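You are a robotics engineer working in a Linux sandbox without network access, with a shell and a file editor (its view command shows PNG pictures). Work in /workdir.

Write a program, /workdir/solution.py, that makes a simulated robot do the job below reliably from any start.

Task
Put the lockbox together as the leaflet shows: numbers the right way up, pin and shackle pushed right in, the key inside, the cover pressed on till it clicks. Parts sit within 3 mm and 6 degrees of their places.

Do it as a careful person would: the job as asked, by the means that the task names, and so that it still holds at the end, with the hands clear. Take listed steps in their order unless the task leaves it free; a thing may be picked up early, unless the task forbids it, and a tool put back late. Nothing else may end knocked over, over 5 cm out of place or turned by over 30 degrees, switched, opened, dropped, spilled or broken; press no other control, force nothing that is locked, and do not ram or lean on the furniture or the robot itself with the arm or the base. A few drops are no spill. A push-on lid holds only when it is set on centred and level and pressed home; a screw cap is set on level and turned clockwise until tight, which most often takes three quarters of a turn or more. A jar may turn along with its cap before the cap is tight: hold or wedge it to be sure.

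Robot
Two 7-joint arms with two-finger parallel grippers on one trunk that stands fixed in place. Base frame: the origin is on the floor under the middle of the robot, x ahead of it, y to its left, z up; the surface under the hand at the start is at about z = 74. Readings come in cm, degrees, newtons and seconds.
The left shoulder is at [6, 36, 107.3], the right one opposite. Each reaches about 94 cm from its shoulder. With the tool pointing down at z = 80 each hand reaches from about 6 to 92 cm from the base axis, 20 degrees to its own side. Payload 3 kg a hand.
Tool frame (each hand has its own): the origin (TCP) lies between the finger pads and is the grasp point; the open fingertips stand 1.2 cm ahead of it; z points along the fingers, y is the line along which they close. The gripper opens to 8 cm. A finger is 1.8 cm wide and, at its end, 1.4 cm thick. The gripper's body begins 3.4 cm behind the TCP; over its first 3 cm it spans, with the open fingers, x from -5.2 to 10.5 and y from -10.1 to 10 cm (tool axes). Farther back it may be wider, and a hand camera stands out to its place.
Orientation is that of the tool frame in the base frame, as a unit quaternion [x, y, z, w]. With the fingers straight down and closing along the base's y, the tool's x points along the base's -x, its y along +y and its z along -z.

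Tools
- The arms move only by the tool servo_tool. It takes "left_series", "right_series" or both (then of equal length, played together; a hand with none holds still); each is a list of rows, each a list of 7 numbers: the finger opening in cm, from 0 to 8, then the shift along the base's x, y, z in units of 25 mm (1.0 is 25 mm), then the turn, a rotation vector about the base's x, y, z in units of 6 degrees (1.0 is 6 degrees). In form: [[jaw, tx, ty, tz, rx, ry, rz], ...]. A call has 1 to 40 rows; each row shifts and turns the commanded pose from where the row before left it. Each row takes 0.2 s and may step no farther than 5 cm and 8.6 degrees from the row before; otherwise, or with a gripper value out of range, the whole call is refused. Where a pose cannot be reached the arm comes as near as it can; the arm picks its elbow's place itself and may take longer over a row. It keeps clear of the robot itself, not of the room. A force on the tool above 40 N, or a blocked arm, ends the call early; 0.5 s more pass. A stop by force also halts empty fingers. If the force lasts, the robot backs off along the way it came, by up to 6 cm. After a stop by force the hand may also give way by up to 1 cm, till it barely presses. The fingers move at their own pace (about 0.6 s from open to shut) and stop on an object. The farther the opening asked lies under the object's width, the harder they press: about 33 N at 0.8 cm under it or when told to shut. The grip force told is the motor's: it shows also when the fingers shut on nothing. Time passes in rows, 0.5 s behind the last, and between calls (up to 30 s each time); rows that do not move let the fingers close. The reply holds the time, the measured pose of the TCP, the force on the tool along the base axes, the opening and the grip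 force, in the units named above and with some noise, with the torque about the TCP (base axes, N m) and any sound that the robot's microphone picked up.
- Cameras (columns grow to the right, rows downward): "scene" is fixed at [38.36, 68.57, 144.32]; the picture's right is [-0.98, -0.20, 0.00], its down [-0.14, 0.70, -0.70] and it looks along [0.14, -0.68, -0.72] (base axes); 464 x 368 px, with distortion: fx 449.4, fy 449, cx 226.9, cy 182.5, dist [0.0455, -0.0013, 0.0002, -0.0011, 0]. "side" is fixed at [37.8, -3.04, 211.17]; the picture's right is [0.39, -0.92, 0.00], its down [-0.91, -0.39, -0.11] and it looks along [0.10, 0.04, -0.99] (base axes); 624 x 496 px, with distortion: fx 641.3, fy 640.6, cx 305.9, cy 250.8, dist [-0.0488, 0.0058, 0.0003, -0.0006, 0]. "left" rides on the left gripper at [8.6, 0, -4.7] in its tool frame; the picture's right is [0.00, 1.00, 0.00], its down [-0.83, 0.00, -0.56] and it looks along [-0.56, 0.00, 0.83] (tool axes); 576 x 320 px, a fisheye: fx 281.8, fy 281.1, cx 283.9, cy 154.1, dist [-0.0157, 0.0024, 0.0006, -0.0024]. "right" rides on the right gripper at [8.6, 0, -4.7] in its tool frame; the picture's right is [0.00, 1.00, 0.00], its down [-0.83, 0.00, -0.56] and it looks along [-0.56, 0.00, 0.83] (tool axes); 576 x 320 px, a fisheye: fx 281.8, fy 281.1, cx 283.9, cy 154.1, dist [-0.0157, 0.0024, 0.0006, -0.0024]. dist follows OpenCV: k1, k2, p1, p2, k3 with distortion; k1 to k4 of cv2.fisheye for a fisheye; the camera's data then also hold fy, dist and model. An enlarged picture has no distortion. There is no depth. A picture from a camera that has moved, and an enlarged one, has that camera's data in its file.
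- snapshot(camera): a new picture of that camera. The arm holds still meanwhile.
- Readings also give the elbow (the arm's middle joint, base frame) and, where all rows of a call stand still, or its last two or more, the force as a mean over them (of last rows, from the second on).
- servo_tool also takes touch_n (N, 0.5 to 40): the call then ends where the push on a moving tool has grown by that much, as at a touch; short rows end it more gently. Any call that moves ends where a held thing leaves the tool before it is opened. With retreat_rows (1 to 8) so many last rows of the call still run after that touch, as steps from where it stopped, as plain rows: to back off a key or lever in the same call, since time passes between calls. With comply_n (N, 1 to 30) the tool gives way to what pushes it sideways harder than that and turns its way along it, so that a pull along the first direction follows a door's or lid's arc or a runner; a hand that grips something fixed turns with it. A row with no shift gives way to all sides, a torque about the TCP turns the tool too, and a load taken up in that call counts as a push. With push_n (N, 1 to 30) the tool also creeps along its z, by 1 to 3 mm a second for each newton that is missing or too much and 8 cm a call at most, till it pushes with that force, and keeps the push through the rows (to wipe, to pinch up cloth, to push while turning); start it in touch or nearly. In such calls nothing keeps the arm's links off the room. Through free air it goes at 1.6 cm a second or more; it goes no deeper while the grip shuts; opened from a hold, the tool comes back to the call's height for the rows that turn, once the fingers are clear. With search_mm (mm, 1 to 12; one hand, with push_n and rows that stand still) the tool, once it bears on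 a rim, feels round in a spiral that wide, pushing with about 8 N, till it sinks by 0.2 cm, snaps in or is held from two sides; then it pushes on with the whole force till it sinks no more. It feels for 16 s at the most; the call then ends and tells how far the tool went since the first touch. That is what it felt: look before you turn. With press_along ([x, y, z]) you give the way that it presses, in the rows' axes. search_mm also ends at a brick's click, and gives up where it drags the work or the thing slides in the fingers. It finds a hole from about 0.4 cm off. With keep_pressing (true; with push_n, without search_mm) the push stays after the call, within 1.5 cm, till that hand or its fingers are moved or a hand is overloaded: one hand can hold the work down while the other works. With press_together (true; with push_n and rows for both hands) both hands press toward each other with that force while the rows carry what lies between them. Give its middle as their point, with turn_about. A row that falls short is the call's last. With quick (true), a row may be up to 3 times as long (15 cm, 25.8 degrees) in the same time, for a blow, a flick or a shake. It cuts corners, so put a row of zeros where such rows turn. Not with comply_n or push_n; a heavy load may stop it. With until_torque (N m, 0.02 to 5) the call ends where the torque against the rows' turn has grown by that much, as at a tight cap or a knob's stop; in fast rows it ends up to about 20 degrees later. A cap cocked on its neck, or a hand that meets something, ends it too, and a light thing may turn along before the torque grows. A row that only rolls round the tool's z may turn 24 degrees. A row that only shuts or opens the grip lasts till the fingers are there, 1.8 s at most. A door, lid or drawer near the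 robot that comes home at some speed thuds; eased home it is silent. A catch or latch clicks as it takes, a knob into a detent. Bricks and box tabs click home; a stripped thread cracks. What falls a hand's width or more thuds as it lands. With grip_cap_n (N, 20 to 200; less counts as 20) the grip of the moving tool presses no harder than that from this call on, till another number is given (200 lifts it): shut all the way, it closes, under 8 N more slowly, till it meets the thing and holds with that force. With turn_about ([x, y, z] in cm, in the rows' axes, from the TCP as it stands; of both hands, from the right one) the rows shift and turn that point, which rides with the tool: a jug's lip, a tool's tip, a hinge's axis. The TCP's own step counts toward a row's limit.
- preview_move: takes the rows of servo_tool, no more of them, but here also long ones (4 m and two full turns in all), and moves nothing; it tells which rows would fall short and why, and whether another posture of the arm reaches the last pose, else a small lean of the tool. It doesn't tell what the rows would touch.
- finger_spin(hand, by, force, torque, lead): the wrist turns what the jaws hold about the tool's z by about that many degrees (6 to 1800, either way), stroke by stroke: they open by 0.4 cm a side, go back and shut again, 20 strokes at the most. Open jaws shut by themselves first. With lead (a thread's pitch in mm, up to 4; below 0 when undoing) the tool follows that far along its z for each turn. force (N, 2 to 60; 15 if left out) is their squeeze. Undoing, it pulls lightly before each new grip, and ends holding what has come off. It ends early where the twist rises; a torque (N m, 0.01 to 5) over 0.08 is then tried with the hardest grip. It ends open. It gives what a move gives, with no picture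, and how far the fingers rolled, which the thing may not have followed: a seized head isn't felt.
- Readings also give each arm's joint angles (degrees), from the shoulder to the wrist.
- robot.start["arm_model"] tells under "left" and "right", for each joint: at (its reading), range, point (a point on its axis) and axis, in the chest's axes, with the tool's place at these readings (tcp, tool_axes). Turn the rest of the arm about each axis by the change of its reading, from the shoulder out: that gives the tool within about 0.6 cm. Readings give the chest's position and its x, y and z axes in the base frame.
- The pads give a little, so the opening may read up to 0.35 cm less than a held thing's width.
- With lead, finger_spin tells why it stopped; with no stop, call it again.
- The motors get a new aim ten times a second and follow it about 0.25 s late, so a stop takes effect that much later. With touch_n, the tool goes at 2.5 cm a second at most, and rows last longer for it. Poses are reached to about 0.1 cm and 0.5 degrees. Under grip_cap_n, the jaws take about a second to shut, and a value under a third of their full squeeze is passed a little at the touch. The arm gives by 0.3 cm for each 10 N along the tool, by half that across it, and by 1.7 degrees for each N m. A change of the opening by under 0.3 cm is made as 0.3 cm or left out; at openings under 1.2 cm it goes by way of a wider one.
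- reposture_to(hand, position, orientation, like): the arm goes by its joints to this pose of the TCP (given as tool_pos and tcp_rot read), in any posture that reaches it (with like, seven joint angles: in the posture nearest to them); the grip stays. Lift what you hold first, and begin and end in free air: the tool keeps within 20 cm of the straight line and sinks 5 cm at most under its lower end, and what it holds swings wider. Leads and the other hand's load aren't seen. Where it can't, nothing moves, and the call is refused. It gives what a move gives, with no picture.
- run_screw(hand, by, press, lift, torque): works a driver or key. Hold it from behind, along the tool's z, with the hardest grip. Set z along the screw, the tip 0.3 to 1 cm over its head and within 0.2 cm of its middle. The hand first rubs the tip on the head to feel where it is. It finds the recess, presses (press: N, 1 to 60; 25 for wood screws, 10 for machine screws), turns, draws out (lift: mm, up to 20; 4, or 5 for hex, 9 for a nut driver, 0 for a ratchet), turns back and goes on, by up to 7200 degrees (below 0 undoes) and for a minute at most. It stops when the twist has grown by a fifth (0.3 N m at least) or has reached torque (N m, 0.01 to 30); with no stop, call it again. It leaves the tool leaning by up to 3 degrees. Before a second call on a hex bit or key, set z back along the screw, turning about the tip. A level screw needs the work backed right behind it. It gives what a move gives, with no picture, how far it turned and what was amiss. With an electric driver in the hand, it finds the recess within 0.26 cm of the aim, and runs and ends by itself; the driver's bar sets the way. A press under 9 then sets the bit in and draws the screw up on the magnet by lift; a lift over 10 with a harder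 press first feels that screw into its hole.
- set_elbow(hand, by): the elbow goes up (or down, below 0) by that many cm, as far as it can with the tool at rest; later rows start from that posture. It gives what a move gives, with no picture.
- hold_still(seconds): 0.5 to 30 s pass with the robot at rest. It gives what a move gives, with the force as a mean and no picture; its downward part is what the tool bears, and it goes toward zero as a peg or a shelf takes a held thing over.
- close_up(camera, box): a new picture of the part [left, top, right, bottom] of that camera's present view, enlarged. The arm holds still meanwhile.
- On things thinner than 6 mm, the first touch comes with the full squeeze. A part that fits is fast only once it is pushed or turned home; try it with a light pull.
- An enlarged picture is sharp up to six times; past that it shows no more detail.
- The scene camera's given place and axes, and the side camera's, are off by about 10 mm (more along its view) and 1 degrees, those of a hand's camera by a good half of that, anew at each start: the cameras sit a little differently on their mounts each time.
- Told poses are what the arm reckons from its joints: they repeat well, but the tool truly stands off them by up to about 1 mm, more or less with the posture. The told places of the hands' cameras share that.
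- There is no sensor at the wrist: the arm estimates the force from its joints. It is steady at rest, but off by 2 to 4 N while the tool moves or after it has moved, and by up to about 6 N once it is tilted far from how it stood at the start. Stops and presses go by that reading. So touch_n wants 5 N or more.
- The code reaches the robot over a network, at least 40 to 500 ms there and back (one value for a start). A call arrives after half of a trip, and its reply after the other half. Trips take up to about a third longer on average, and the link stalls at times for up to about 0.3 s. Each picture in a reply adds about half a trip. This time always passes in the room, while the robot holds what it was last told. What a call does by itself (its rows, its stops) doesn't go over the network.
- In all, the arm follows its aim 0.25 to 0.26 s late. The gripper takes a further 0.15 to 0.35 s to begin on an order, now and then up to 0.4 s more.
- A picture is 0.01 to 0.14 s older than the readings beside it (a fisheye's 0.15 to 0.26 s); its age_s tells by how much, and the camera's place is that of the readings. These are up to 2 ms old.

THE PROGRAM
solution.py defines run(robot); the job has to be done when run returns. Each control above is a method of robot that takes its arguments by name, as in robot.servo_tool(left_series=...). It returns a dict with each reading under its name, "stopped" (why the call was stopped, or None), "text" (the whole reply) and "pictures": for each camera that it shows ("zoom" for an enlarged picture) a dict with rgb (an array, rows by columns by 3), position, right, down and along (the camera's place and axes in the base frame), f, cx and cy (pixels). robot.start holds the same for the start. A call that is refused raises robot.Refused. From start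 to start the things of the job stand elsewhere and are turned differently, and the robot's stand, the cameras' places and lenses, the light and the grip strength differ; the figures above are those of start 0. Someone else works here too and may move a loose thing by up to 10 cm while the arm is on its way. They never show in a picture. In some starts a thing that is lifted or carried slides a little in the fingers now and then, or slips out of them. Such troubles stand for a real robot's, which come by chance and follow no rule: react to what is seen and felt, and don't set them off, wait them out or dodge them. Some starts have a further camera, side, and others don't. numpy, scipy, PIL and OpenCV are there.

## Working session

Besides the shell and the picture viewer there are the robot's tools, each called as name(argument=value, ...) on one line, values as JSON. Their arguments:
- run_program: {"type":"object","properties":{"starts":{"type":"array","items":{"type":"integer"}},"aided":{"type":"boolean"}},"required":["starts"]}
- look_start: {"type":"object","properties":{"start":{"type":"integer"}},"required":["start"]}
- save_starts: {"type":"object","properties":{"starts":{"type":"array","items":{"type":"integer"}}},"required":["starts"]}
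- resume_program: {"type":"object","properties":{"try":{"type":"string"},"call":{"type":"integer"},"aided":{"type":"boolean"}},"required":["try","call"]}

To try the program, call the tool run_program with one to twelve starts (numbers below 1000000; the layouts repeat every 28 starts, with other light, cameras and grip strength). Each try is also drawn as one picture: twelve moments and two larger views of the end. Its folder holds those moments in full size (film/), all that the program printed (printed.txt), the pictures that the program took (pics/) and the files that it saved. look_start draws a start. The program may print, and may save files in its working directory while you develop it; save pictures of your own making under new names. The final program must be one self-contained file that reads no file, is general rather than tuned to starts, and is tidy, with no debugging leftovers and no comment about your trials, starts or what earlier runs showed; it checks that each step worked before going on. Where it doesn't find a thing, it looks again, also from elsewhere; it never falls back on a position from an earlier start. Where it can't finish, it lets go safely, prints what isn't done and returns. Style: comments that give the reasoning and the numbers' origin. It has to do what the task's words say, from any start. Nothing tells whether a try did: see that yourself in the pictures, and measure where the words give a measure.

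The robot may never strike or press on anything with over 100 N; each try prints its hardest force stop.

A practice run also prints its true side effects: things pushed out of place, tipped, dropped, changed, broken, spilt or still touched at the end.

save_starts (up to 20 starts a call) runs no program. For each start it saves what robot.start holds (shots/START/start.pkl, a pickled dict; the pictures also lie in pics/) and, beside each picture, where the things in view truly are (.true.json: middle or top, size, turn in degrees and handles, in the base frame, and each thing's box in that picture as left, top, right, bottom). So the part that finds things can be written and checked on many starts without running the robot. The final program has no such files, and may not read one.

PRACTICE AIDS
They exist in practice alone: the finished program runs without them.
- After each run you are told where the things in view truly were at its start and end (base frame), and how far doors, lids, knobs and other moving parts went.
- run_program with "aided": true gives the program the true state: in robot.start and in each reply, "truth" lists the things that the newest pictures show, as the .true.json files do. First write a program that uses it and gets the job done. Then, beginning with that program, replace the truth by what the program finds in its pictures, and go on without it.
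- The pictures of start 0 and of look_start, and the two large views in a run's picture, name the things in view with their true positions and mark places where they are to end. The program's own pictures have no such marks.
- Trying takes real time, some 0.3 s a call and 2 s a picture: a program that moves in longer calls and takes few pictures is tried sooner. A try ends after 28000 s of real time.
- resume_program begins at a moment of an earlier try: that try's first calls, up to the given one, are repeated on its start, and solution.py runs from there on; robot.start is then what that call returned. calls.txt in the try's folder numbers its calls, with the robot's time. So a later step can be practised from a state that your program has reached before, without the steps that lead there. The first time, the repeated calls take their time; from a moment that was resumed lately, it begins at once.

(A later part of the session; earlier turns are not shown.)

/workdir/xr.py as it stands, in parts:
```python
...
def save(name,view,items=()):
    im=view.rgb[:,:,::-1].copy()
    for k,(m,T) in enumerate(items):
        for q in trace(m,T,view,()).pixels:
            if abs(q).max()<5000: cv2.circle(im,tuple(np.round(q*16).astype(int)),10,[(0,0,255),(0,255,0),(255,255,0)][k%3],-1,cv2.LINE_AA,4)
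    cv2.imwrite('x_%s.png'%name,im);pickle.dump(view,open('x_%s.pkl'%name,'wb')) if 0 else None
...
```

View /workdir/runs/094_start311/film.png

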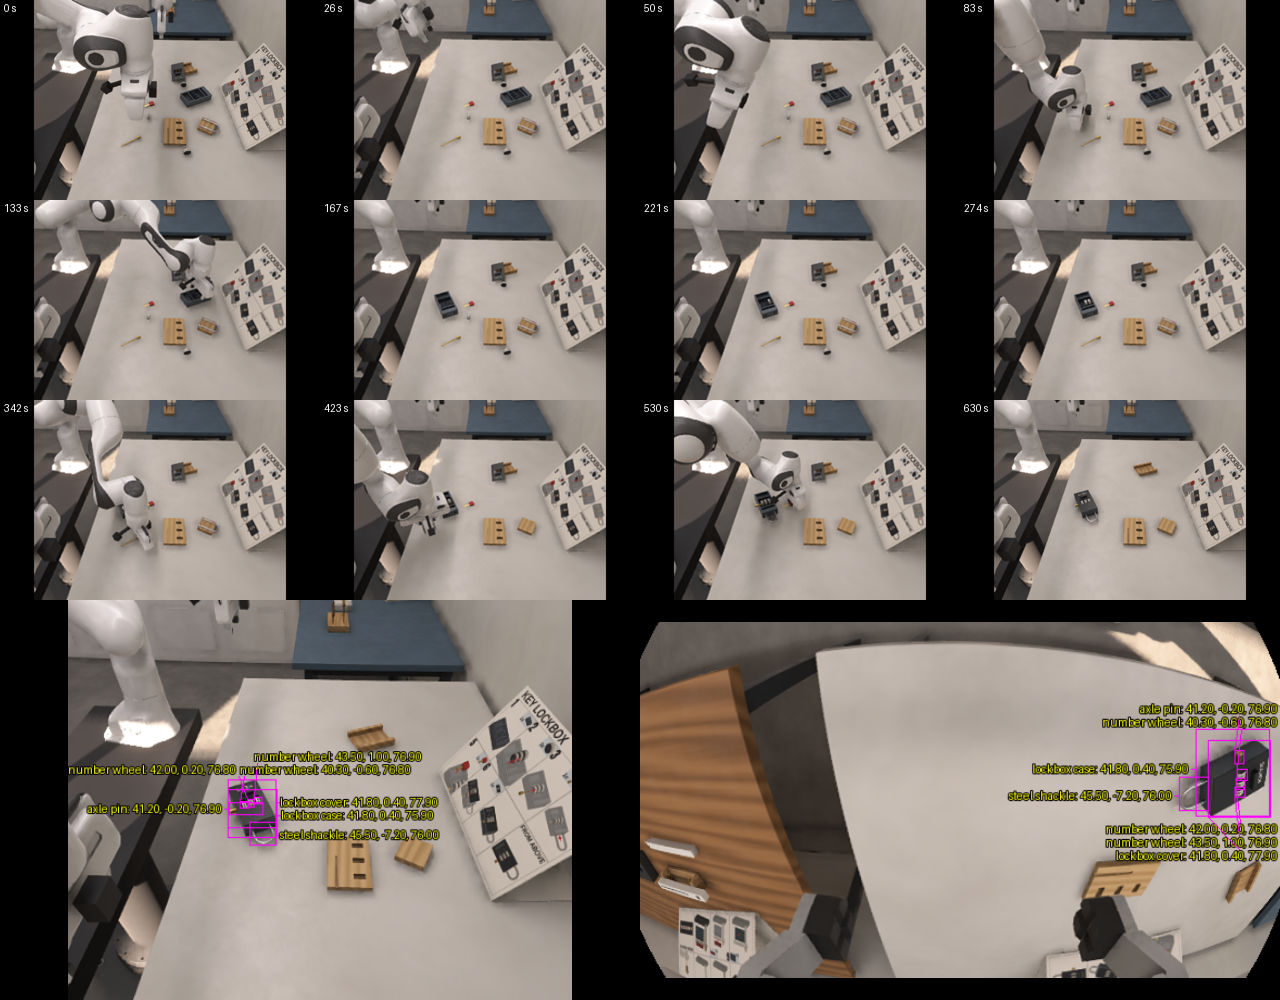

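```bash
cd /workdir; cat > sheet2.py <<'E'
import glob
from PIL import Image, ImageDraw
def last(s):
    d=sorted(glob.glob(f'runs/09[0-4]_start{s}'))[-1]
    return sorted(glob.glob(d+'/pics/*_zoom.png'),key=lambda p:int(p.split('/')[-1].split('_')[0]))[-1]
for name,ss in (('endA',range(298,306)),('endB',range(306,314))):
    W,H=480,400
    sh=Image.new('RGB',(4*W,2*H))
    for i,s in enumerate(ss):
        im=Image.open(last(s)).convert('RGB');im.thumbnail((W,H))
        ImageDraw.Draw(im).text((4,4),str(s),fill=(255,255,0))
        sh.paste(im,((i%4)*W,(i//4)*H))
    sh.save(f'/tmp/{name}.png')
E
python3 sheet2.py; grep -v -E "^[0-9]+ [0-9.]+ s [a-z_]+$" runs/094_start311/calls.txt | head; cat runs/094_start311/printed.txt; for s in runs/09[0-4]_start*; do echo "$s $(grep -c 'lost what it held' $s/printed.txt) $(grep -v -c -E 'lost what it held|lockbox is together' $s/printed.txt)"; done
```

```text
the lockbox is together
runs/090_start286 1 0
runs/090_start287 3 0
runs/090_start288 0 0
runs/090_start289 0 1
runs/090_start290 1 0
runs/090_start291 0 0
runs/091_start292 0 0
runs/091_start293 1 0
runs/091_start294 0 0
runs/091_start295 2 0
runs/091_start296 2 0
runs/091_start297 7 1
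runs/092_start298 0 0
runs/092_start299 0 1
runs/092_start300 0 1
runs/092_start301 1 1
runs/092_start302 5 0
runs/092_start303 0 1
runs/093_start304 0 0
runs/093_start305 0 0
runs/093_start306 0 0
runs/093_start307 0 0
runs/093_start308 2 0
runs/094_start309 0 0
runs/094_start310 0 0
runs/094_start311 0 0
runs/094_start312 2 0
runs/094_start313 1 0
```

View /tmp/endA.png

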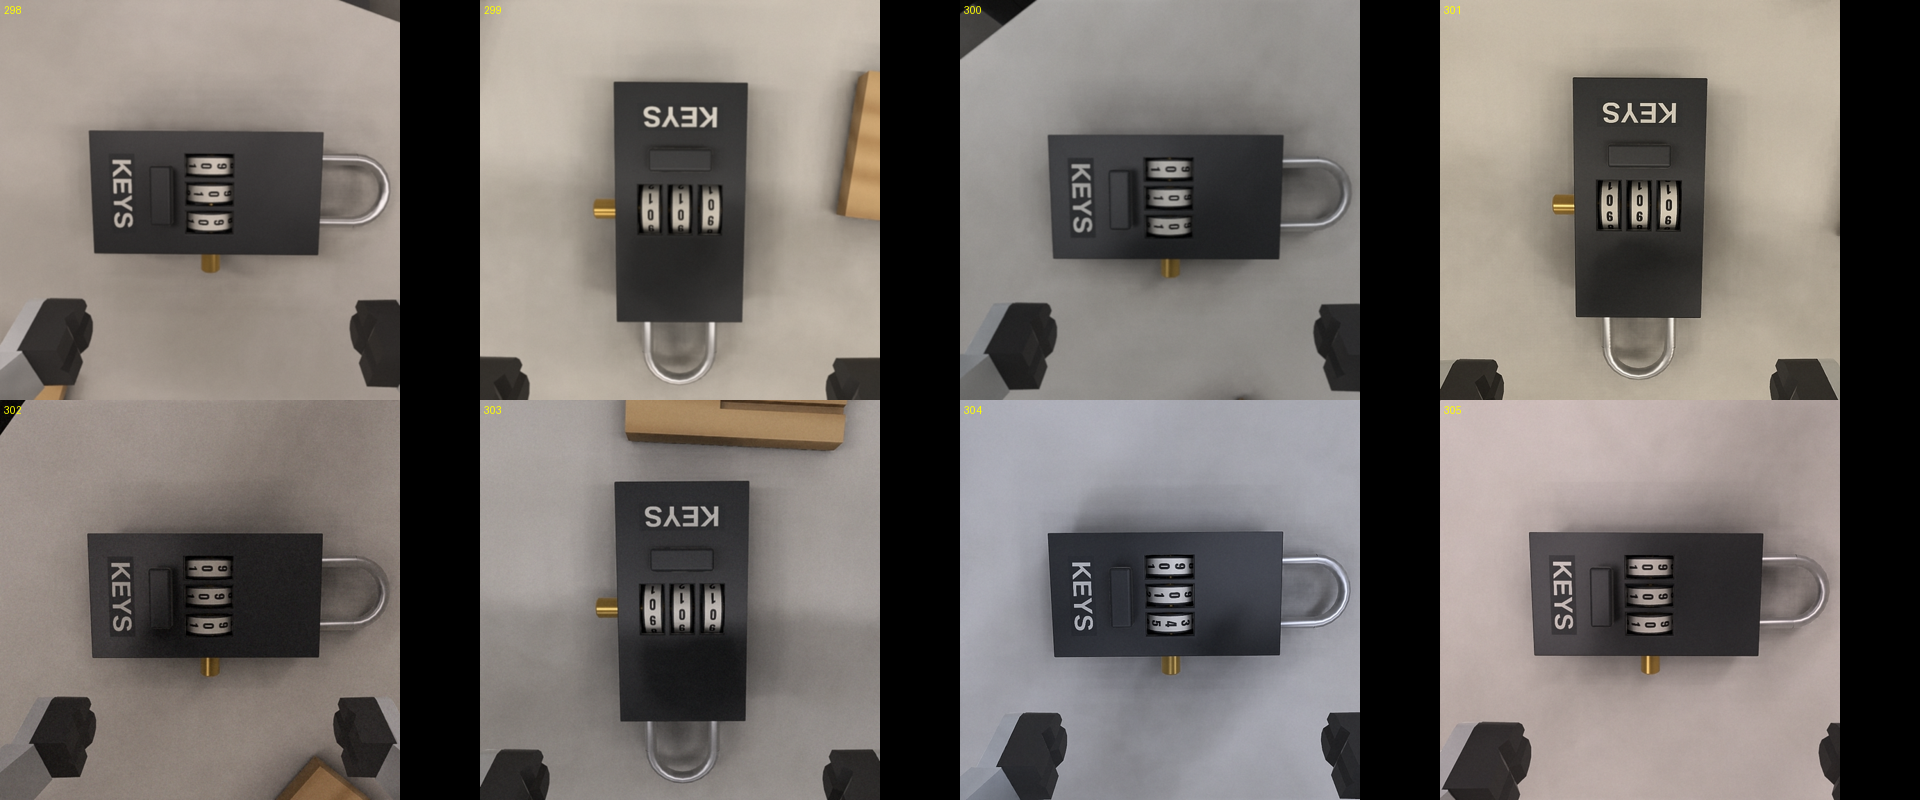

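View /tmp/endB.png

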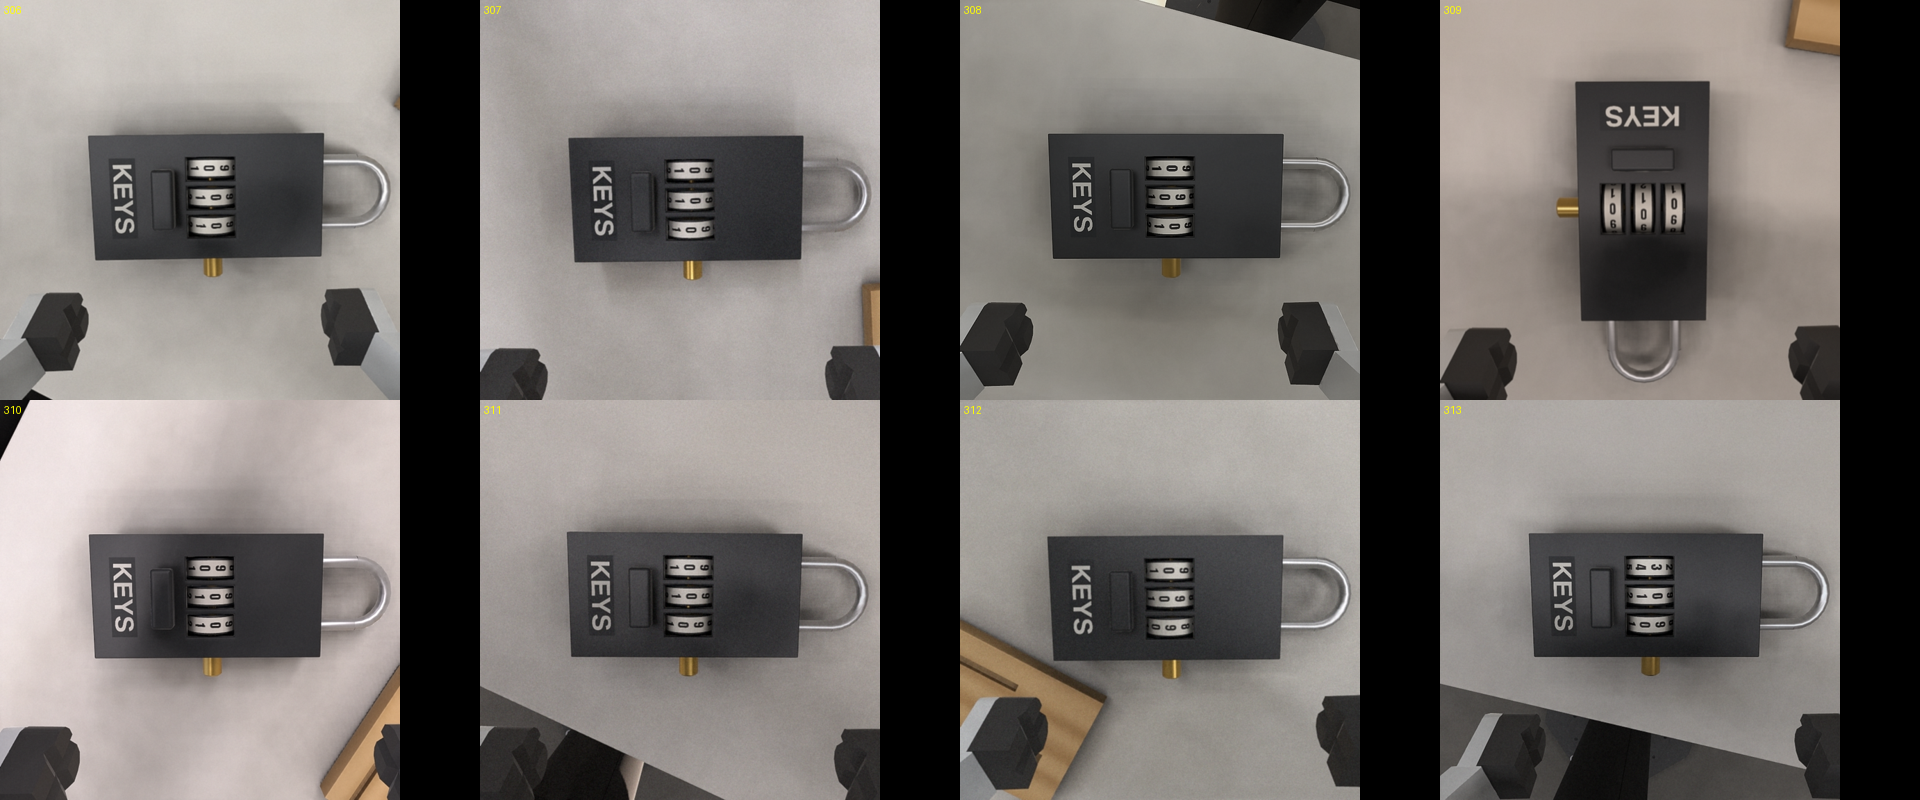

